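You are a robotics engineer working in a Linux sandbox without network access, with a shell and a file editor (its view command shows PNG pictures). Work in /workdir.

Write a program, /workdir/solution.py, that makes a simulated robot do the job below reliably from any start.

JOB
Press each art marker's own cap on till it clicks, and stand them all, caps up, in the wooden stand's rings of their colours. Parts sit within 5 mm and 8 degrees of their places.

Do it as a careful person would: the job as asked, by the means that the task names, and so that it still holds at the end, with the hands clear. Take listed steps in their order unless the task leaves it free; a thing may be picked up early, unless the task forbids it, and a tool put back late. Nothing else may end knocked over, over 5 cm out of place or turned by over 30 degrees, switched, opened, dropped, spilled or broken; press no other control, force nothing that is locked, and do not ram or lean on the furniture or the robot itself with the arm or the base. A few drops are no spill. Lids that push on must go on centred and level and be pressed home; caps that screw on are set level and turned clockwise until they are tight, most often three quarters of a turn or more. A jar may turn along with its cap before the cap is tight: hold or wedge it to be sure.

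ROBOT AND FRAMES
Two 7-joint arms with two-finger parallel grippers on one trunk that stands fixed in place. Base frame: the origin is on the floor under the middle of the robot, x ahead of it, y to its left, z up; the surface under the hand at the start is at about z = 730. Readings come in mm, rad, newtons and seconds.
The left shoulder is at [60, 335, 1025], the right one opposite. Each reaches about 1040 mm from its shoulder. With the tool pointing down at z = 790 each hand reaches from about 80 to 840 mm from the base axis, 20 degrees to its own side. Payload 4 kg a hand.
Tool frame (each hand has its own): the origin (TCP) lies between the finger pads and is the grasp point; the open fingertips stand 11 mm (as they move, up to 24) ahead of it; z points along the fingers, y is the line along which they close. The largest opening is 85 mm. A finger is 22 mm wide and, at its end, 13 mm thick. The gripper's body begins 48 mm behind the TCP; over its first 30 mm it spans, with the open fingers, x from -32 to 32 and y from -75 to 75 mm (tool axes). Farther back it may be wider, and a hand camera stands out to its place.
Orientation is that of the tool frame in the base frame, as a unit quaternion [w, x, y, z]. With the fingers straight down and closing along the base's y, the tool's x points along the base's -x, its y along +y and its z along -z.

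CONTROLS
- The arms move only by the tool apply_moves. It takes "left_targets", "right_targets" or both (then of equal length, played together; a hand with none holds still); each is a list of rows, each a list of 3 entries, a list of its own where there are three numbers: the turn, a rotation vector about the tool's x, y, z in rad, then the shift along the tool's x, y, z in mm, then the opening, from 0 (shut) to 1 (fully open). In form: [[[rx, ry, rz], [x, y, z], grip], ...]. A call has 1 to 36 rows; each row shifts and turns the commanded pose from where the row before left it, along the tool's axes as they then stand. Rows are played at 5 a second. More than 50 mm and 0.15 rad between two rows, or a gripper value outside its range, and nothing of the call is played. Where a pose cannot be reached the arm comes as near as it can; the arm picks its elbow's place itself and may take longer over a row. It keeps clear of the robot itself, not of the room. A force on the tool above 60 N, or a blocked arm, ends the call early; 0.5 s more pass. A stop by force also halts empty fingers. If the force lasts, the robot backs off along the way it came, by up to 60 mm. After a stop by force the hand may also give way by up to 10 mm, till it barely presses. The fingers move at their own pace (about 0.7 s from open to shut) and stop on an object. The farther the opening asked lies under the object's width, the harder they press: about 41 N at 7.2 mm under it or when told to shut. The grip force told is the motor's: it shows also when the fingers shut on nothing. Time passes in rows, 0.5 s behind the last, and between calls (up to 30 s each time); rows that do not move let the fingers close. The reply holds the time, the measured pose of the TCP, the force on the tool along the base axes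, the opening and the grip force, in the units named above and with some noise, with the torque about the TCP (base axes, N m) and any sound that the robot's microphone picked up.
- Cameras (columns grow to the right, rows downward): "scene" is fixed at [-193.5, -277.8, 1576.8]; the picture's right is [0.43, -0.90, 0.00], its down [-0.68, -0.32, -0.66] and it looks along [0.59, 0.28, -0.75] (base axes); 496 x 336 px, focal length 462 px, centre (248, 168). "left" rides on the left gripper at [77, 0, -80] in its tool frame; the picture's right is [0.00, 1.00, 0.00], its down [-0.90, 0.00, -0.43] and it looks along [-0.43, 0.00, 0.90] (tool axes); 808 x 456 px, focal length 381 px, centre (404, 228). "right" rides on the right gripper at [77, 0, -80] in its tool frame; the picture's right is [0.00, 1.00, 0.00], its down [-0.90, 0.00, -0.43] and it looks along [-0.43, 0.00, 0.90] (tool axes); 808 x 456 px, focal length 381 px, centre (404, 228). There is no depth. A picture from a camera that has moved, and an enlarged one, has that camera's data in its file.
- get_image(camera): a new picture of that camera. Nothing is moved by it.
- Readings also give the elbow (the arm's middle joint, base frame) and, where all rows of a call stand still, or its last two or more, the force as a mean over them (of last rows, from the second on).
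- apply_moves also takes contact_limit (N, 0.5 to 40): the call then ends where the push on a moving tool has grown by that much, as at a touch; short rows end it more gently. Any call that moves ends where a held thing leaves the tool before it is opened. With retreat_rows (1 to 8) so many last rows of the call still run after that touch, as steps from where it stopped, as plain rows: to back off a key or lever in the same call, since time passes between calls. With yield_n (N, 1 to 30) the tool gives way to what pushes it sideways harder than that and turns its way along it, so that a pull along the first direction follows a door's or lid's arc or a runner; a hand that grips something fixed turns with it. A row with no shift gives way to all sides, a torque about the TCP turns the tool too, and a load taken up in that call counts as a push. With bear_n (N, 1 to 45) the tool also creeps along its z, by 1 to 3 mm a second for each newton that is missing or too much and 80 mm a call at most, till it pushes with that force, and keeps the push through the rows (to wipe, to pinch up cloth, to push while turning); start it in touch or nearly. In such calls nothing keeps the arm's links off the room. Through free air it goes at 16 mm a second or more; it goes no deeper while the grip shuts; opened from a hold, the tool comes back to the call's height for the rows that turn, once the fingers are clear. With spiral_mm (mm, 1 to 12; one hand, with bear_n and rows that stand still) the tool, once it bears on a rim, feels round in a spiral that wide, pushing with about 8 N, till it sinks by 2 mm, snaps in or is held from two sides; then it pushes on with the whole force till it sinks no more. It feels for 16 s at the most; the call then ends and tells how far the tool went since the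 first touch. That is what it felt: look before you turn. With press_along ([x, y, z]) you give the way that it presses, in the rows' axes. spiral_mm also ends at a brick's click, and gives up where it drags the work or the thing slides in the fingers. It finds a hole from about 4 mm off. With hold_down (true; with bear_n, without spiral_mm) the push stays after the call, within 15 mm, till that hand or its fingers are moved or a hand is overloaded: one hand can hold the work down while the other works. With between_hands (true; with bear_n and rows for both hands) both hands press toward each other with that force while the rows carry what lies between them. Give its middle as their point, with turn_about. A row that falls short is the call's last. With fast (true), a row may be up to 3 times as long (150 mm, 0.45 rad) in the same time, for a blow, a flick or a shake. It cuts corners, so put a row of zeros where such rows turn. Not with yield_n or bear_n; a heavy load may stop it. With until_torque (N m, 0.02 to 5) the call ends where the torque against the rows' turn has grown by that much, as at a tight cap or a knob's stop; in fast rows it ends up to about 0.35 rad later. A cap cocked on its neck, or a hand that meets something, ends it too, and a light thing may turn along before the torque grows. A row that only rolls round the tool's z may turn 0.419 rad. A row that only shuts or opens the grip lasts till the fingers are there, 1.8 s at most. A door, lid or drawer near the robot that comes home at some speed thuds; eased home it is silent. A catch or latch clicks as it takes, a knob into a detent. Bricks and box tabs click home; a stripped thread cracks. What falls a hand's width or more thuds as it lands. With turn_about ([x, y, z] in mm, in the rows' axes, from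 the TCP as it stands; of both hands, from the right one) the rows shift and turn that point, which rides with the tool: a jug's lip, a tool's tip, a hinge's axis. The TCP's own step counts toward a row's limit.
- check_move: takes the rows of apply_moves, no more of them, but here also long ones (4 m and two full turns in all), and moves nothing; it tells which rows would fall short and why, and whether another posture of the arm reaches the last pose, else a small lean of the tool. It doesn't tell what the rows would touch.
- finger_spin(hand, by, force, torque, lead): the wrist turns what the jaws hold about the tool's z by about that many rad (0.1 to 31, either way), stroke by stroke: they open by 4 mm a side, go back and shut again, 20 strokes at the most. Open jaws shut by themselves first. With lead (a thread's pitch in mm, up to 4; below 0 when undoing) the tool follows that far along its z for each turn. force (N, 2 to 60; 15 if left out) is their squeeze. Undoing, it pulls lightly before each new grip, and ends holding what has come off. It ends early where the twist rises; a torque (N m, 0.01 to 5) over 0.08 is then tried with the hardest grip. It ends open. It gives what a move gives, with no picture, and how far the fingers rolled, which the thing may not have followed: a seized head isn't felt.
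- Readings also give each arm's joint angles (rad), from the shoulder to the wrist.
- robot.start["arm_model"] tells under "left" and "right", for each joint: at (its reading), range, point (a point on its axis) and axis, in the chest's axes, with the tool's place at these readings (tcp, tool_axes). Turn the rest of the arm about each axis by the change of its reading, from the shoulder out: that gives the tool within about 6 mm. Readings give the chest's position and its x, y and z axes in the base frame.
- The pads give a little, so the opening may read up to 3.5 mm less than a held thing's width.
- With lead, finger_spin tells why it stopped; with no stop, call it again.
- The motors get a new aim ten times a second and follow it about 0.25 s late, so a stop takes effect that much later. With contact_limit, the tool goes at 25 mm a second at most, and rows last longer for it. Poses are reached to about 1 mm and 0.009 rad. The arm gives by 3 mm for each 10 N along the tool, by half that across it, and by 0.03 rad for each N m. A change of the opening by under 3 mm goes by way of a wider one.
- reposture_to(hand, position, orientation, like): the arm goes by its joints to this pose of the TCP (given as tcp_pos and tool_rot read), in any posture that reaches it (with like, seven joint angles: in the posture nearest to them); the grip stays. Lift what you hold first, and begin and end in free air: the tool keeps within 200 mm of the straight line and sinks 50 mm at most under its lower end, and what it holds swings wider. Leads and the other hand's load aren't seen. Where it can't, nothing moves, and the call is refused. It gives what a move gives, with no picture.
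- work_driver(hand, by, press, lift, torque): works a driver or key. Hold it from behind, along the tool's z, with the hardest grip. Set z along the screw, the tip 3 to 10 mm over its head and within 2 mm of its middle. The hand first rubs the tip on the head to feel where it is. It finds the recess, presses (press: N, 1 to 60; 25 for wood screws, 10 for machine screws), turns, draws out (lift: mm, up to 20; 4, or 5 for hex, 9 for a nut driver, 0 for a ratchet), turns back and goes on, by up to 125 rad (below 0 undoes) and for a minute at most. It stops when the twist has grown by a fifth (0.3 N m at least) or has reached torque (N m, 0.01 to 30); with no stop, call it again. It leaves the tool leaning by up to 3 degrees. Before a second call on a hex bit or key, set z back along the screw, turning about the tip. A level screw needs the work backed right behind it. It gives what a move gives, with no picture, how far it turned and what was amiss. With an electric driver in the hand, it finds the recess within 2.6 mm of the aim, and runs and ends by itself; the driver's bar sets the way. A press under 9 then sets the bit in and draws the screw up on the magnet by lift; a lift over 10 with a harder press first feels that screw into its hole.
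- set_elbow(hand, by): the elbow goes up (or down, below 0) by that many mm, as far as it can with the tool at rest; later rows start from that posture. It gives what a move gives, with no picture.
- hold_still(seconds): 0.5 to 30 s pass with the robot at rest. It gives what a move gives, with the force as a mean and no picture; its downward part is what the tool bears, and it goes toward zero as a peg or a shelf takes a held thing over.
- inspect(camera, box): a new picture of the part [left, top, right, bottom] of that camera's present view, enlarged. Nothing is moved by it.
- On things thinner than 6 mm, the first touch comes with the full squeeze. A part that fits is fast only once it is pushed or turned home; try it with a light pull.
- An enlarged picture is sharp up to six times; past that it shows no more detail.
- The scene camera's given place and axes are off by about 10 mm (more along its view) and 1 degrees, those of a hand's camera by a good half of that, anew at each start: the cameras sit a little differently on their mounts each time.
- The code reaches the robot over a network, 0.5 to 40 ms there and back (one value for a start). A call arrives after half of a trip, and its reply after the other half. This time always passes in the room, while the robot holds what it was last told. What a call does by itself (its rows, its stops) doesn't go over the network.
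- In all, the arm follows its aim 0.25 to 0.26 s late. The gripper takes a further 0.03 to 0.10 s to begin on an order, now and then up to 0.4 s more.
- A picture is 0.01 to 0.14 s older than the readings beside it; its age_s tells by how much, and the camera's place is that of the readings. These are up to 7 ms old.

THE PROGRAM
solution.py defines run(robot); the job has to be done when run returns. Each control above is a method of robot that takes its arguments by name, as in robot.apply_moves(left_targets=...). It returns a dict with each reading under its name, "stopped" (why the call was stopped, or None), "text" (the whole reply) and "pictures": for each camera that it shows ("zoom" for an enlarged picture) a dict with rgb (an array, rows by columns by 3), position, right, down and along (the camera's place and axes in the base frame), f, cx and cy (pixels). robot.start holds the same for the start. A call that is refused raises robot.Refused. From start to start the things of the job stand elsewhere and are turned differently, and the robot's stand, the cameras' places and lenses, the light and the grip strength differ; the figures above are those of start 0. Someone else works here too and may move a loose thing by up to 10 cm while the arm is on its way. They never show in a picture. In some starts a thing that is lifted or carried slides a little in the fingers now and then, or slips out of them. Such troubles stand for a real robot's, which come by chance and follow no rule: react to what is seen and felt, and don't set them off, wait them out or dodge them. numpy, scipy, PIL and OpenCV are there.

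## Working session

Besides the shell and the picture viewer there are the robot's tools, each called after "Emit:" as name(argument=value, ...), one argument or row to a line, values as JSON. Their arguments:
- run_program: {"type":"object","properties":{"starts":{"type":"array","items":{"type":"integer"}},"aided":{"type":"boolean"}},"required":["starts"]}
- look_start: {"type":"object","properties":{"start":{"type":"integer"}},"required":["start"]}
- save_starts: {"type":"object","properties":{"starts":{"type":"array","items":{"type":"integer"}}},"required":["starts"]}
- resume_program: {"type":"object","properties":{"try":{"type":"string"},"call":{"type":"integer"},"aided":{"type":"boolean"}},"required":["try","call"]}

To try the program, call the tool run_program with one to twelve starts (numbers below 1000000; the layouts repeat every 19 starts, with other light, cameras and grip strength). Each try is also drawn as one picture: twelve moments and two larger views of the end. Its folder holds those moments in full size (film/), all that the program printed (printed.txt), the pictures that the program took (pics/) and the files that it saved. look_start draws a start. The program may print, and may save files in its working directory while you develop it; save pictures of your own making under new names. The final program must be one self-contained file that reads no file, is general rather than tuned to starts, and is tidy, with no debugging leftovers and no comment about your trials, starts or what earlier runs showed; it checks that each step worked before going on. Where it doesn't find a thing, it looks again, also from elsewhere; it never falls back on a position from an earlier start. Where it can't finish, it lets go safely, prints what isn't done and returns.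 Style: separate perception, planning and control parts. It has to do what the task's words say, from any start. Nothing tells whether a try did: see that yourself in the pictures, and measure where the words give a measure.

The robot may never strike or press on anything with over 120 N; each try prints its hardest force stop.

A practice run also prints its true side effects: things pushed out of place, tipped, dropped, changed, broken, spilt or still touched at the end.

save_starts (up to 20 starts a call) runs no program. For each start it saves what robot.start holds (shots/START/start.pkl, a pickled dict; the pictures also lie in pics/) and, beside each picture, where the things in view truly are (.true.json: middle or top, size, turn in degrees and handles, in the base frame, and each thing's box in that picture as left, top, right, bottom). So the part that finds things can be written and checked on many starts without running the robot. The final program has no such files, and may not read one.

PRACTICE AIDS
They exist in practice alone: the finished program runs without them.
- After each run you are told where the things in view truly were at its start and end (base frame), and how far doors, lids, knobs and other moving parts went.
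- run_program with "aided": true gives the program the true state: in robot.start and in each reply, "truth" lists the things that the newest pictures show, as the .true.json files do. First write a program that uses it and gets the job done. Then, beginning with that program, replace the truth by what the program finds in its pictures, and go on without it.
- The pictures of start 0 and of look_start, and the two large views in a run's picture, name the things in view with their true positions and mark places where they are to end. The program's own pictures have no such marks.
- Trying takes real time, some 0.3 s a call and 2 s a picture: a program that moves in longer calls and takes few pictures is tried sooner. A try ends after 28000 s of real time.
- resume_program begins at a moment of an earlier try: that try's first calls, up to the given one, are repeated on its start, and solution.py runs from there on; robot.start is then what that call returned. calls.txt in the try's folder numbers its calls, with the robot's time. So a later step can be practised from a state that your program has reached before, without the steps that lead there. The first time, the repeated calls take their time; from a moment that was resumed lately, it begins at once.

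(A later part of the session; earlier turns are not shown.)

Emit:
run_program(
  starts=[57,58,59,60,61,62,63,64,65,66,67,68],
)

```text
start 57: the program ran to its end; ended at 962 s after 572 calls; force stops 0; side effects: none; picture: runs/019_start57/film.png
truly, at the start (base frame, mm): marker stand middle [388.0, -24.0, 761.0], turned 88.0 degrees; red art marker middle [485.0, 242.0, 738.0], turned -87.0 degrees; orange art marker middle [307.0, 181.0, 738.0], turned -82.0 degrees; yellow art marker middle [485.0, 134.0, 738.0], turned -88.0 degrees; green art marker middle [281.0, 278.0, 738.0], turned -84.0 degrees; teal art marker middle [334.0, 125.0, 738.0], turned -95.0 degrees; blue art marker middle [486.0, 169.0, 738.0], turned -89.0 degrees; purple art marker middle [277.0, 226.0, 738.0], turned -90.0 degrees; pink art marker middle [526.0, 306.0, 738.0], turned -93.0 degrees; red art marker cap middle [291.0, -197.0, 740.0], turned 88.0 degrees; orange art marker cap middle [445.0, -246.0, 740.0], turned 96.0 degrees; yellow art marker cap middle [291.0, -315.0, 740.0], turned 102.0 degrees; green art marker cap middle [395.0, -150.0, 740.0], turned 85.0 degrees; teal art marker cap middle [360.0, -321.0, 740.0], turned 77.0 degrees; blue art marker cap middle [264.0, -273.0, 740.0], turned 101.0 degrees; purple art marker cap middle [351.0, -212.0, 740.0], turned 97.0 degrees
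truly, at the end (base frame, mm): marker stand middle [388.0, -24.0, 761.0], turned 88.0 degrees; red art marker middle [409.0, -91.0, 805.0], turned -91.0 degrees; orange art marker middle [411.0, -47.0, 805.0], turned -58.0 degrees; yellow art marker middle [413.0, -3.0, 805.0], turned -92.0 degrees; green art marker middle [414.0, 41.0, 805.0], turned -89.0 degrees; teal art marker middle [362.0, -89.0, 823.0], turned -91.0 degrees; blue art marker middle [362.0, -45.0, 823.0], turned -90.0 degrees; purple art marker middle [366.0, -1.0, 823.0], turned -90.0 degrees; pink art marker middle [366.0, 43.0, 823.0], turned -91.0 degrees; red art marker cap middle [409.0, -90.0, 859.0], turned 163.0 degrees; orange art marker cap middle [410.0, -46.0, 859.0], turned -146.0 degrees; yellow art marker cap middle [413.0, -2.0, 859.0], turned -179.0 degrees; green art marker cap middle [413.0, 42.0, 859.0], turned -158.0 degrees; teal art marker cap middle [362.0, -88.0, 877.0], turned 168.0 degrees; blue art marker cap middle [362.0, -44.0, 877.0], turned 179.0 degrees; purple art marker cap middle [366.0, 0.0, 877.0], turned 170.0 degrees
All markers are capped and stand.

start 58: the program ran to its end; ended at 925 s after 542 calls; force stops 0; side effects: none; picture: runs/019_start58/film.png
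truly, at the start (base frame, mm): marker stand middle [633.0, -51.0, 761.0], turned 179.0 degrees; red art marker middle [695.0, 216.0, 738.0], turned -91.0 degrees; orange art marker middle [511.0, 171.0, 738.0], turned -87.0 degrees; yellow art marker middle [653.0, 129.0, 738.0], turned -83.0 degrees; green art marker middle [493.0, 273.0, 738.0], turned -83.0 degrees; teal art marker middle [502.0, 69.0, 738.0], turned -80.0 degrees; blue art marker middle [674.0, 176.0, 738.0], turned -89.0 degrees; purple art marker middle [479.0, 231.0, 738.0], turned -92.0 degrees; pink art marker middle [719.0, 302.0, 738.0], turned -87.0 degrees; red art marker cap middle [469.0, -206.0, 740.0], turned 84.0 degrees; orange art marker cap middle [610.0, -266.0, 740.0], turned 91.0 degrees; yellow art marker cap middle [498.0, -334.0, 740.0], turned 107.0 degrees; green art marker cap middle [616.0, -153.0, 740.0], turned 86.0 degrees; teal art marker cap middle [643.0, -354.0, 740.0], turned 92.0 degrees; blue art marker cap middle [456.0, -269.0, 740.0], turned 102.0 degrees; purple art marker cap middle [539.0, -209.0, 740.0], turned 96.0 degrees
truly, at the end (base frame, mm): marker stand middle [633.0, -52.0, 761.0], turned 179.0 degrees; orange art marker middle [654.0, -28.0, 805.0], turned -30.0 degrees; yellow art marker middle [611.0, -27.0, 805.0], turned -40.0 degrees; green art marker middle [567.0, -27.0, 805.0], turned -37.0 degrees; teal art marker middle [698.0, -77.0, 823.0], turned -10.0 degrees; blue art marker middle [654.0, -77.0, 823.0], turned -10.0 degrees; purple art marker middle [610.0, -76.0, 823.0], turned -15.0 degrees; pink art marker middle [567.0, -74.0, 823.0], turned -10.0 degrees; red art marker cap middle [698.0, -29.0, 859.0], turned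 -110.0 degrees; orange art marker cap middle [654.0, -27.0, 859.0], turned -121.0 degrees; yellow art marker cap middle [610.0, -26.0, 859.0], turned -130.0 degrees; green art marker cap middle [566.0, -26.0, 859.0], turned -126.0 degrees; teal art marker cap middle [697.0, -77.0, 877.0], turned -101.0 degrees; blue art marker cap middle [653.0, -76.0, 877.0], turned -100.0 degrees; purple art marker cap middle [609.0, -76.0, 877.0], turned -101.0 degrees; pink art marker cap middle [566.0, -73.0, 877.0], turned -100.0 degrees
All markers are capped and stand.

start 59: the program ran to its end; ended at 934 s after 552 calls; force stops 0; side effects: none; picture: runs/019_start59/film.png
truly, at the start (base frame, mm): marker stand middle [376.0, -1.0, 761.0], turned -37.0 degrees; red art marker middle [499.0, 240.0, 738.0], turned -86.0 degrees; orange art marker middle [314.0, 176.0, 738.0], turned -81.0 degrees; yellow art marker middle [479.0, 141.0, 738.0], turned -85.0 degrees; green art marker middle [299.0, 288.0, 738.0], turned -90.0 degrees; teal art marker middle [327.0, 132.0, 738.0], turned -91.0 degrees; blue art marker middle [464.0, 180.0, 738.0], turned -88.0 degrees; purple art marker middle [309.0, 242.0, 738.0], turned -92.0 degrees; pink art marker middle [465.0, 301.0, 738.0], turned -86.0 degrees; red art marker cap middle [308.0, -200.0, 740.0], turned 88.0 degrees; orange art marker cap middle [460.0, -247.0, 740.0], turned 97.0 degrees; yellow art marker cap middle [304.0, -315.0, 740.0], turned 105.0 degrees; green art marker cap middle [372.0, -149.0, 740.0], turned 79.0 degrees; teal art marker cap middle [385.0, -310.0, 740.0], turned 81.0 degrees; blue art marker cap middle [252.0, -268.0, 740.0], turned 103.0 degrees; purple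 art marker cap middle [372.0, -198.0, 740.0], turned 96.0 degrees
truly, at the end (base frame, mm): marker stand middle [376.0, -1.0, 761.0], turned -37.0 degrees; red art marker middle [309.0, 19.0, 805.0], turned 10.0 degrees; orange art marker middle [344.0, -8.0, 805.0], turned -4.0 degrees; yellow art marker middle [378.0, -34.0, 805.0], turned -94.0 degrees; green art marker middle [414.0, -61.0, 805.0], turned -75.0 degrees; teal art marker middle [337.0, 58.0, 823.0], turned -85.0 degrees; blue art marker middle [373.0, 32.0, 823.0], turned 135.0 degrees; purple art marker middle [408.0, 5.0, 823.0], turned 131.0 degrees; pink art marker middle [444.0, -21.0, 823.0], turned 136.0 degrees; red art marker cap middle [308.0, 19.0, 859.0], turned -93.0 degrees; orange art marker cap middle [343.0, -8.0, 859.0], turned -89.0 degrees; yellow art marker cap middle [378.0, -33.0, 859.0], turned -178.0 degrees; green art marker cap middle [414.0, -60.0, 859.0], turned -169.0 degrees; teal art marker cap middle [337.0, 59.0, 877.0], turned 166.0 degrees; blue art marker cap middle [374.0, 31.0, 877.0], turned 46.0 degrees; purple art marker cap middle [408.0, 5.0, 877.0], turned 40.0 degrees
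All markers are capped and stand.

start 60: the program ran to its end; ended at 936 s after 557 calls; force stops 0; side effects: none; picture: runs/019_start60/film.png
truly, at the start (base frame, mm): marker stand middle [353.0, 8.0, 761.0], turned 32.0 degrees; red art marker middle [473.0, 223.0, 738.0], turned -90.0 degrees; orange art marker middle [314.0, 183.0, 738.0], turned -96.0 degrees; yellow art marker middle [453.0, 131.0, 738.0], turned -84.0 degrees; green art marker middle [272.0, 292.0, 738.0], turned -92.0 degrees; teal art marker middle [295.0, 134.0, 738.0], turned -90.0 degrees; blue art marker middle [501.0, 169.0, 738.0], turned -88.0 degrees; purple art marker middle [293.0, 232.0, 738.0], turned -92.0 degrees; pink art marker middle [460.0, 289.0, 738.0], turned -92.0 degrees; red art marker cap middle [252.0, -203.0, 740.0], turned 84.0 degrees; orange art marker cap middle [345.0, -264.0, 740.0], turned 82.0 degrees; yellow art marker cap middle [285.0, -328.0, 740.0], turned 106.0 degrees; green art marker cap middle [324.0, -147.0, 740.0], turned 77.0 degrees; teal art marker cap middle [360.0, -307.0, 740.0], turned 82.0 degrees; blue art marker cap middle [283.0, -276.0, 740.0], turned 102.0 degrees; purple art marker cap middle [353.0, -208.0, 740.0], turned 96.0 degrees
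truly, at the end (base frame, mm): marker stand middle [353.0, 8.0, 761.0], turned 32.0 degrees; red art marker middle [310.0, -47.0, 805.0], turned -94.0 degrees; orange art marker middle [347.0, -24.0, 805.0], turned -21.0 degrees; yellow art marker middle [385.0, 0.0, 805.0], turned -5.0 degrees; green art marker middle [422.0, 23.0, 805.0], turned -9.0 degrees; teal art marker middle [284.0, -7.0, 823.0], turned -93.0 degrees; blue art marker middle [321.0, 17.0, 823.0], turned -160.0 degrees; purple art marker middle [359.0, 40.0, 823.0], turned -156.0 degrees; pink art marker middle [396.0, 64.0, 823.0], turned -155.0 degrees; red art marker cap middle [310.0, -46.0, 859.0], turned 171.0 degrees; orange art marker cap middle [346.0, -24.0, 859.0], turned -112.0 degrees; yellow art marker cap middle [384.0, 0.0, 859.0], turned -96.0 degrees; green art marker cap middle [421.0, 23.0, 859.0], turned -102.0 degrees; teal art marker cap middle [284.0, -6.0, 877.0], turned 170.0 degrees; blue art marker cap middle [322.0, 17.0, 877.0], turned 111.0 degrees; purple art marker cap middle [360.0, 40.0, 877.0], turned 98.0 degrees
All markers are capped and stand.

start 61: the program ran to its end; ended at 935 s after 560 calls; force stops 0; side effects: none; picture: runs/019_start61/film.png
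truly, at the start (base frame, mm): marker stand middle [401.0, 14.0, 761.0], turned 170.0 degrees; red art marker middle [511.0, 275.0, 738.0], turned -83.0 degrees; orange art marker middle [358.0, 228.0, 738.0], turned -86.0 degrees; yellow art marker middle [535.0, 173.0, 738.0], turned -87.0 degrees; green art marker middle [348.0, 334.0, 738.0], turned -92.0 degrees; teal art marker middle [367.0, 169.0, 738.0], turned -74.0 degrees; blue art marker middle [544.0, 215.0, 738.0], turned -87.0 degrees; purple art marker middle [330.0, 269.0, 738.0], turned -90.0 degrees; pink art marker middle [506.0, 324.0, 738.0], turned -85.0 degrees; red art marker cap middle [344.0, -174.0, 740.0], turned 91.0 degrees; orange art marker cap middle [464.0, -208.0, 740.0], turned 92.0 degrees; yellow art marker cap middle [347.0, -277.0, 740.0], turned 103.0 degrees; green art marker cap middle [403.0, -106.0, 740.0], turned 77.0 degrees; teal art marker cap middle [553.0, -237.0, 740.0], turned 98.0 degrees; blue art marker cap middle [336.0, -234.0, 740.0], turned 103.0 degrees; purple art marker cap middle [408.0, -169.0, 740.0], turned 98.0 degrees
truly, at the end (base frame, mm): marker stand middle [401.0, 14.0, 761.0], turned 170.0 degrees; red art marker middle [470.0, 26.0, 805.0], turned -91.0 degrees; orange art marker middle [427.0, 35.0, 805.0], turned -62.0 degrees; yellow art marker middle [383.0, 42.0, 805.0], turned -51.0 degrees; green art marker middle [340.0, 51.0, 805.0], turned -51.0 degrees; teal art marker middle [460.0, -21.0, 823.0], turned -71.0 degrees; blue art marker middle [417.0, -13.0, 823.0], turned -19.0 degrees; purple art marker middle [374.0, -6.0, 823.0], turned -20.0 degrees; pink art marker middle [332.0, 3.0, 823.0], turned -20.0 degrees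; red art marker cap middle [470.0, 27.0, 859.0], turned -176.0 degrees; orange art marker cap middle [427.0, 35.0, 859.0], turned -140.0 degrees; yellow art marker cap middle [382.0, 42.0, 859.0], turned -141.0 degrees; green art marker cap middle [340.0, 51.0, 859.0], turned -140.0 degrees; teal art marker cap middle [460.0, -20.0, 877.0], turned -161.0 degrees; blue art marker cap middle [417.0, -13.0, 877.0], turned -118.0 degrees; purple art marker cap middle [373.0, -5.0, 877.0], turned -113.0 degrees
All markers are capped and stand.

start 62: the program ran to its end; ended at 929 s after 539 calls; force stops 0; side effects: none; picture: runs/019_start62/film.png
truly, at the start (base frame, mm): marker stand middle [482.0, -27.0, 761.0], turned -164.0 degrees; red art marker middle [561.0, 220.0, 738.0], turned -88.0 degrees; orange art marker middle [404.0, 177.0, 738.0], turned -85.0 degrees; yellow art marker middle [572.0, 136.0, 738.0], turned -85.0 degrees; green art marker middle [401.0, 285.0, 738.0], turned -90.0 degrees; teal art marker middle [419.0, 131.0, 738.0], turned -89.0 degrees; blue art marker middle [554.0, 171.0, 738.0], turned -90.0 degrees; purple art marker middle [389.0, 225.0, 738.0], turned -92.0 degrees; pink art marker middle [601.0, 294.0, 738.0], turned -91.0 degrees; red art marker cap middle [360.0, -215.0, 740.0], turned 87.0 degrees; orange art marker cap middle [515.0, -257.0, 740.0], turned 92.0 degrees; yellow art marker cap middle [396.0, -320.0, 740.0], turned 105.0 degrees; green art marker cap middle [468.0, -152.0, 740.0], turned 79.0 degrees; teal art marker cap middle [497.0, -308.0, 740.0], turned 84.0 degrees; blue art marker cap middle [326.0, -268.0, 740.0], turned 100.0 degrees; purple art marker cap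 middle [449.0, -216.0, 740.0], turned 96.0 degrees
truly, at the end (base frame, mm): marker stand middle [482.0, -27.0, 761.0], turned -164.0 degrees; red art marker middle [537.0, 15.0, 805.0], turned -88.0 degrees; orange art marker middle [496.0, 2.0, 805.0], turned -24.0 degrees; yellow art marker middle [454.0, -9.0, 805.0], turned -25.0 degrees; green art marker middle [411.0, -23.0, 805.0], turned -20.0 degrees; teal art marker middle [551.0, -31.0, 823.0], turned -40.0 degrees; blue art marker middle [509.0, -44.0, 823.0], turned 5.0 degrees; purple art marker middle [467.0, -56.0, 823.0], turned 5.0 degrees; pink art marker middle [425.0, -69.0, 823.0], turned -47.0 degrees; red art marker cap middle [537.0, 16.0, 859.0], turned 171.0 degrees; orange art marker cap middle [495.0, 3.0, 859.0], turned -110.0 degrees; yellow art marker cap middle [453.0, -9.0, 859.0], turned -110.0 degrees; green art marker cap middle [410.0, -22.0, 859.0], turned -110.0 degrees; teal art marker cap middle [551.0, -30.0, 877.0], turned -131.0 degrees; blue art marker cap middle [508.0, -44.0, 877.0], turned -86.0 degrees; purple art marker cap middle [466.0, -57.0, 877.0], turned -79.0 degrees
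A step did not work: the marker did not lie in its place.
All markers are capped and stand.

start 63: the program ran to its end; ended at 972 s after 590 calls; force stops 0; side effects: none; picture: runs/019_start63/film.png
truly, at the start (base frame, mm): marker stand middle [680.0, -34.0, 761.0], turned 5.0 degrees; red art marker middle [757.0, 236.0, 738.0], turned -82.0 degrees; orange art marker middle [598.0, 172.0, 738.0], turned -92.0 degrees; yellow art marker middle [735.0, 94.0, 738.0], turned -90.0 degrees; green art marker middle [569.0, 301.0, 738.0], turned -83.0 degrees; teal art marker middle [665.0, 131.0, 738.0], turned -92.0 degrees; blue art marker middle [767.0, 172.0, 738.0], turned -92.0 degrees; purple art marker middle [590.0, 243.0, 738.0], turned -86.0 degrees; pink art marker middle [754.0, 277.0, 738.0], turned -91.0 degrees; red art marker cap middle [596.0, -216.0, 740.0], turned 92.0 degrees; orange art marker cap middle [658.0, -272.0, 740.0], turned 86.0 degrees; yellow art marker cap middle [525.0, -346.0, 740.0], turned 100.0 degrees; green art marker cap middle [689.0, -125.0, 740.0], turned 86.0 degrees; teal art marker cap middle [718.0, -312.0, 740.0], turned 80.0 degrees; blue art marker cap middle [520.0, -258.0, 740.0], turned 98.0 degrees; purple art marker cap middle [699.0, -188.0, 740.0], turned 102.0 degrees
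truly, at the end (base frame, mm): marker stand middle [680.0, -34.0, 761.0], turned 5.0 degrees; red art marker middle [617.0, -64.0, 805.0], turned -90.0 degrees; orange art marker middle [660.0, -61.0, 805.0], turned -24.0 degrees; yellow art marker middle [703.0, -56.0, 805.0], turned -9.0 degrees; green art marker middle [748.0, -53.0, 805.0], turned 0.0 degrees; teal art marker middle [612.0, -16.0, 823.0], turned -5.0 degrees; blue art marker middle [657.0, -13.0, 823.0], turned -10.0 degrees; purple art marker middle [700.0, -9.0, 823.0], turned -3.0 degrees; pink art marker middle [743.0, -6.0, 823.0], turned 10.0 degrees; red art marker cap middle [617.0, -64.0, 859.0], turned -180.0 degrees; orange art marker cap middle [659.0, -61.0, 859.0], turned -116.0 degrees; yellow art marker cap middle [703.0, -56.0, 859.0], turned -102.0 degrees; teal art marker cap middle [611.0, -16.0, 877.0], turned -95.0 degrees; blue art marker cap middle [656.0, -13.0, 877.0], turned -100.0 degrees; purple art marker cap middle [699.0, -9.0, 877.0], turned -95.0 degrees; pink art marker cap middle [742.0, -6.0, 877.0], turned -80.0 degrees
All markers are capped and stand.

start 64: the program ran to its end; ended at 996 s after 630 calls; force stops 0; side effects: none; picture: runs/019_start64/film.png
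truly, at the start (base frame, mm): marker stand middle [456.0, 6.0, 761.0], turned -29.0 degrees; red art marker middle [473.0, 226.0, 738.0], turned -90.0 degrees; orange art marker middle [313.0, 179.0, 738.0], turned -94.0 degrees; yellow art marker middle [491.0, 119.0, 738.0], turned -92.0 degrees; green art marker middle [283.0, 294.0, 738.0], turned -83.0 degrees; teal art marker middle [322.0, 127.0, 738.0], turned -86.0 degrees; blue art marker middle [490.0, 176.0, 738.0], turned -95.0 degrees; purple art marker middle [292.0, 221.0, 738.0], turned -89.0 degrees; pink art marker middle [509.0, 290.0, 738.0], turned -87.0 degrees; red art marker cap middle [255.0, -201.0, 740.0], turned 85.0 degrees; orange art marker cap middle [356.0, -267.0, 740.0], turned 84.0 degrees; yellow art marker cap middle [263.0, -313.0, 740.0], turned 98.0 degrees; green art marker cap middle [405.0, -132.0, 740.0], turned 86.0 degrees; teal art marker cap middle [418.0, -309.0, 740.0], turned 86.0 degrees; blue art marker cap middle [224.0, -242.0, 740.0], turned 96.0 degrees; purple art marker cap middle [379.0, -215.0, 740.0], turned 99.0 degrees
truly, at the end (base frame, mm): marker stand middle [456.0, 6.0, 761.0], turned -29.0 degrees; red art marker middle [387.0, 17.0, 805.0], turned -90.0 degrees; orange art marker middle [425.0, -5.0, 805.0], turned 30.0 degrees; yellow art marker middle [464.0, -26.0, 805.0], turned -69.0 degrees; green art marker middle [503.0, -46.0, 805.0], turned -70.0 degrees; teal art marker middle [411.0, 59.0, 823.0], turned -94.0 degrees; blue art marker middle [449.0, 38.0, 823.0], turned 146.0 degrees; purple art marker middle [487.0, 17.0, 823.0], turned 140.0 degrees; pink art marker middle [525.0, -5.0, 823.0], turned -92.0 degrees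; red art marker cap middle [388.0, 17.0, 859.0], turned 150.0 degrees; orange art marker cap middle [425.0, -4.0, 859.0], turned -164.0 degrees; yellow art marker cap middle [463.0, -25.0, 859.0], turned -160.0 degrees; green art marker cap middle [502.0, -45.0, 859.0], turned -161.0 degrees; teal art marker cap middle [411.0, 59.0, 877.0], turned 178.0 degrees; blue art marker cap middle [450.0, 37.0, 877.0], turned 55.0 degrees; purple art marker cap middle [488.0, 17.0, 877.0], turned 47.0 degrees
A step did not work: the marker did not lie in its place.
A step did not work: a move ended early: stopped in row 13 (left hand): the held thing left the tool; the commanded pose is now the measured one.
The pink marker slipped out of the left hand.
All markers are capped and stand.

start 65: the program ran to its end; ended at 953 s after 575 calls; force stops 0; side effects: none; picture: runs/019_start65/film.png
truly, at the start (base frame, mm): marker stand middle [405.0, -16.0, 761.0], turned 166.0 degrees; red art marker middle [494.0, 173.0, 738.0], turned -91.0 degrees; orange art marker middle [289.0, 140.0, 738.0], turned -92.0 degrees; yellow art marker middle [466.0, 84.0, 738.0], turned -87.0 degrees; green art marker middle [277.0, 238.0, 738.0], turned -82.0 degrees; teal art marker middle [308.0, 95.0, 738.0], turned -92.0 degrees; blue art marker middle [500.0, 133.0, 738.0], turned -93.0 degrees; purple art marker middle [337.0, 177.0, 738.0], turned -88.0 degrees; pink art marker middle [504.0, 248.0, 738.0], turned -88.0 degrees; red art marker cap middle [265.0, -248.0, 740.0], turned 83.0 degrees; orange art marker cap middle [351.0, -304.0, 740.0], turned 86.0 degrees; yellow art marker cap middle [275.0, -365.0, 740.0], turned 103.0 degrees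; green art marker cap middle [406.0, -186.0, 740.0], turned 87.0 degrees; teal art marker cap middle [360.0, -348.0, 740.0], turned 80.0 degrees; blue art marker cap middle [250.0, -294.0, 740.0], turned 98.0 degrees; purple art marker cap middle [433.0, -257.0, 740.0], turned 100.0 degrees
truly, at the end (base frame, mm): marker stand middle [405.0, -16.0, 761.0], turned 166.0 degrees; red art marker middle [475.0, -9.0, 805.0], turned -90.0 degrees; orange art marker middle [432.0, 1.0, 805.0], turned -55.0 degrees; yellow art marker middle [390.0, 12.0, 805.0], turned -51.0 degrees; green art marker middle [347.0, 24.0, 805.0], turned -51.0 degrees; teal art marker middle [463.0, -55.0, 823.0], turned -75.0 degrees; blue art marker middle [421.0, -45.0, 823.0], turned -26.0 degrees; purple art marker middle [378.0, -33.0, 823.0], turned -27.0 degrees; pink art marker middle [336.0, -23.0, 823.0], turned -24.0 degrees; red art marker cap middle [475.0, -8.0, 859.0], turned 175.0 degrees; orange art marker cap middle [431.0, 2.0, 859.0], turned -157.0 degrees; yellow art marker cap middle [390.0, 13.0, 859.0], turned -140.0 degrees; green art marker cap middle [347.0, 25.0, 859.0], turned -146.0 degrees; teal art marker cap middle [463.0, -54.0, 877.0], turned -174.0 degrees; blue art marker cap middle [420.0, -45.0, 877.0], turned -115.0 degrees; purple art marker cap middle [377.0, -33.0, 877.0], turned -121.0 degrees
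All markers are capped and stand.

start 66: the program ran to its end; ended at 930 s after 568 calls; force stops 0; side effects: none; picture: runs/019_start66/film.png
truly, at the start (base frame, mm): marker stand middle [461.0, -36.0, 761.0], turned -20.0 degrees; red art marker middle [559.0, 218.0, 738.0], turned -90.0 degrees; orange art marker middle [399.0, 176.0, 738.0], turned -87.0 degrees; yellow art marker middle [600.0, 135.0, 738.0], turned -88.0 degrees; green art marker middle [421.0, 276.0, 738.0], turned -92.0 degrees; teal art marker middle [396.0, 93.0, 738.0], turned -83.0 degrees; blue art marker middle [625.0, 171.0, 738.0], turned -89.0 degrees; purple art marker middle [397.0, 217.0, 738.0], turned -85.0 degrees; pink art marker middle [572.0, 269.0, 738.0], turned -94.0 degrees; red art marker cap middle [340.0, -209.0, 740.0], turned 85.0 degrees; orange art marker cap middle [497.0, -262.0, 740.0], turned 91.0 degrees; yellow art marker cap middle [405.0, -313.0, 740.0], turned 102.0 degrees; green art marker cap middle [477.0, -163.0, 740.0], turned 77.0 degrees; teal art marker cap middle [516.0, -337.0, 740.0], turned 89.0 degrees; blue art marker cap middle [402.0, -271.0, 740.0], turned 101.0 degrees; purple art marker cap middle [513.0, -212.0, 740.0], turned 103.0 degrees
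truly, at the end (base frame, mm): marker stand middle [461.0, -36.0, 761.0], turned -20.0 degrees; red art marker middle [390.0, -36.0, 805.0], turned -88.0 degrees; orange art marker middle [431.0, -51.0, 805.0], turned -65.0 degrees; yellow art marker middle [473.0, -66.0, 805.0], turned -58.0 degrees; green art marker middle [514.0, -81.0, 805.0], turned -65.0 degrees; teal art marker middle [406.0, 9.0, 823.0], turned -88.0 degrees; blue art marker middle [449.0, -5.0, 823.0], turned 151.0 degrees; purple art marker middle [490.0, -20.0, 823.0], turned 146.0 degrees; pink art marker middle [532.0, -35.0, 823.0], turned 150.0 degrees; red art marker cap middle [390.0, -35.0, 859.0], turned 172.0 degrees; orange art marker cap middle [431.0, -50.0, 859.0], turned -150.0 degrees; yellow art marker cap middle [472.0, -65.0, 859.0], turned -145.0 degrees; green art marker cap middle [514.0, -80.0, 859.0], turned -151.0 degrees; teal art marker cap middle [406.0, 10.0, 877.0], turned 179.0 degrees; blue art marker cap middle [450.0, -6.0, 877.0], turned 55.0 degrees; purple art marker cap middle [491.0, -20.0, 877.0], turned 61.0 degrees
A step did not work: the marker did not lie in its place.
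A step did not work: the fingers met something above the marker.
A step did not work: the fingers met something above the marker.
A step did not work: the fingers met something beside the marker.
All markers are capped and stand.

start 67: the program ran to its end; ended at 895 s after 532 calls; force stops 0; side effects: none; picture: runs/019_start67/film.png
truly, at the start (base frame, mm): marker stand middle [485.0, -61.0, 761.0], turned 88.0 degrees; red art marker middle [468.0, 230.0, 738.0], turned -81.0 degrees; orange art marker middle [307.0, 182.0, 738.0], turned -87.0 degrees; yellow art marker middle [468.0, 139.0, 738.0], turned -87.0 degrees; green art marker middle [314.0, 289.0, 738.0], turned -98.0 degrees; teal art marker middle [306.0, 145.0, 738.0], turned -90.0 degrees; blue art marker middle [471.0, 185.0, 738.0], turned -90.0 degrees; purple art marker middle [299.0, 232.0, 738.0], turned -86.0 degrees; pink art marker middle [478.0, 278.0, 738.0], turned -92.0 degrees; red art marker cap middle [316.0, -225.0, 740.0], turned 93.0 degrees; orange art marker cap middle [409.0, -254.0, 740.0], turned 91.0 degrees; yellow art marker cap middle [277.0, -311.0, 740.0], turned 103.0 degrees; green art marker cap middle [324.0, -153.0, 740.0], turned 71.0 degrees; teal art marker cap middle [371.0, -296.0, 740.0], turned 82.0 degrees; blue art marker cap middle [240.0, -253.0, 740.0], turned 100.0 degrees; purple art marker cap middle [408.0, -199.0, 740.0], turned 102.0 degrees
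truly, at the end (base frame, mm): marker stand middle [485.0, -61.0, 761.0], turned 88.0 degrees; red art marker middle [507.0, -128.0, 805.0], turned -91.0 degrees; orange art marker middle [508.0, -84.0, 805.0], turned -89.0 degrees; yellow art marker middle [509.0, -39.0, 805.0], turned -90.0 degrees; teal art marker middle [458.0, -126.0, 823.0], turned -92.0 degrees; blue art marker middle [459.0, -82.0, 823.0], turned -95.0 degrees; purple art marker middle [461.0, -39.0, 823.0], turned -90.0 degrees; pink art marker middle [463.0, 6.0, 823.0], turned -95.0 degrees; red art marker cap middle [508.0, -127.0, 859.0], turned 163.0 degrees; orange art marker cap middle [508.0, -83.0, 859.0], turned 174.0 degrees; yellow art marker cap middle [509.0, -39.0, 859.0], turned 179.0 degrees; green art marker cap middle [510.0, 5.0, 859.0], turned 175.0 degrees; teal art marker cap middle [458.0, -126.0, 877.0], turned 173.0 degrees; blue art marker cap middle [459.0, -82.0, 877.0], turned -179.0 degrees; purple art marker cap middle [461.0, -38.0, 877.0], turned -178.0 degrees; pink art marker cap middle [463.0, 7.0, 877.0], turned 166.0 degrees
All markers are capped and stand.

start 68: the program ran to its end; ended at 910 s after 542 calls; force stops 0; side effects: none; picture: runs/019_start68/film.png
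truly, at the start (base frame, mm): marker stand middle [395.0, 34.0, 761.0], turned 79.0 degrees; red art marker middle [533.0, 281.0, 738.0], turned -87.0 degrees; orange art marker middle [357.0, 229.0, 738.0], turned -95.0 degrees; yellow art marker middle [502.0, 176.0, 738.0], turned -88.0 degrees; green art marker middle [334.0, 336.0, 738.0], turned -92.0 degrees; teal art marker middle [346.0, 181.0, 738.0], turned -86.0 degrees; blue art marker middle [548.0, 227.0, 738.0], turned -88.0 degrees; purple art marker middle [343.0, 283.0, 738.0], turned -90.0 degrees; pink art marker middle [544.0, 352.0, 738.0], turned -97.0 degrees; red art marker cap middle [336.0, -156.0, 740.0], turned 88.0 degrees; orange art marker cap middle [396.0, -217.0, 740.0], turned 83.0 degrees; yellow art marker cap middle [309.0, -272.0, 740.0], turned 102.0 degrees; green art marker cap middle [389.0, -103.0, 740.0], turned 77.0 degrees; teal art marker cap middle [443.0, -254.0, 740.0], turned 86.0 degrees; blue art marker cap middle [330.0, -218.0, 740.0], turned 102.0 degrees; purple art marker cap middle [420.0, -155.0, 740.0], turned 98.0 degrees
truly, at the end (base frame, mm): marker stand middle [395.0, 34.0, 761.0], turned 79.0 degrees; red art marker middle [405.0, -36.0, 805.0], turned -87.0 degrees; orange art marker middle [414.0, 7.0, 805.0], turned -93.0 degrees; yellow art marker middle [422.0, 50.0, 805.0], turned -89.0 degrees; green art marker middle [432.0, 93.0, 805.0], turned -90.0 degrees; teal art marker middle [358.0, -26.0, 823.0], turned -89.0 degrees; blue art marker middle [366.0, 17.0, 823.0], turned -90.0 degrees; purple art marker middle [376.0, 61.0, 823.0], turned -102.0 degrees; pink art marker middle [384.0, 103.0, 823.0], turned -90.0 degrees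; red art marker cap middle [405.0, -35.0, 859.0], turned 177.0 degrees; orange art marker cap middle [414.0, 8.0, 859.0], turned 174.0 degrees; yellow art marker cap middle [422.0, 51.0, 859.0], turned 178.0 degrees; green art marker cap middle [432.0, 94.0, 859.0], turned -172.0 degrees; teal art marker cap middle [358.0, -26.0, 877.0], turned 177.0 degrees; blue art marker cap middle [366.0, 17.0, 877.0], turned 169.0 degrees; purple art marker cap middle [376.0, 62.0, 877.0], turned -179.0 degrees
All markers are capped and stand.
```

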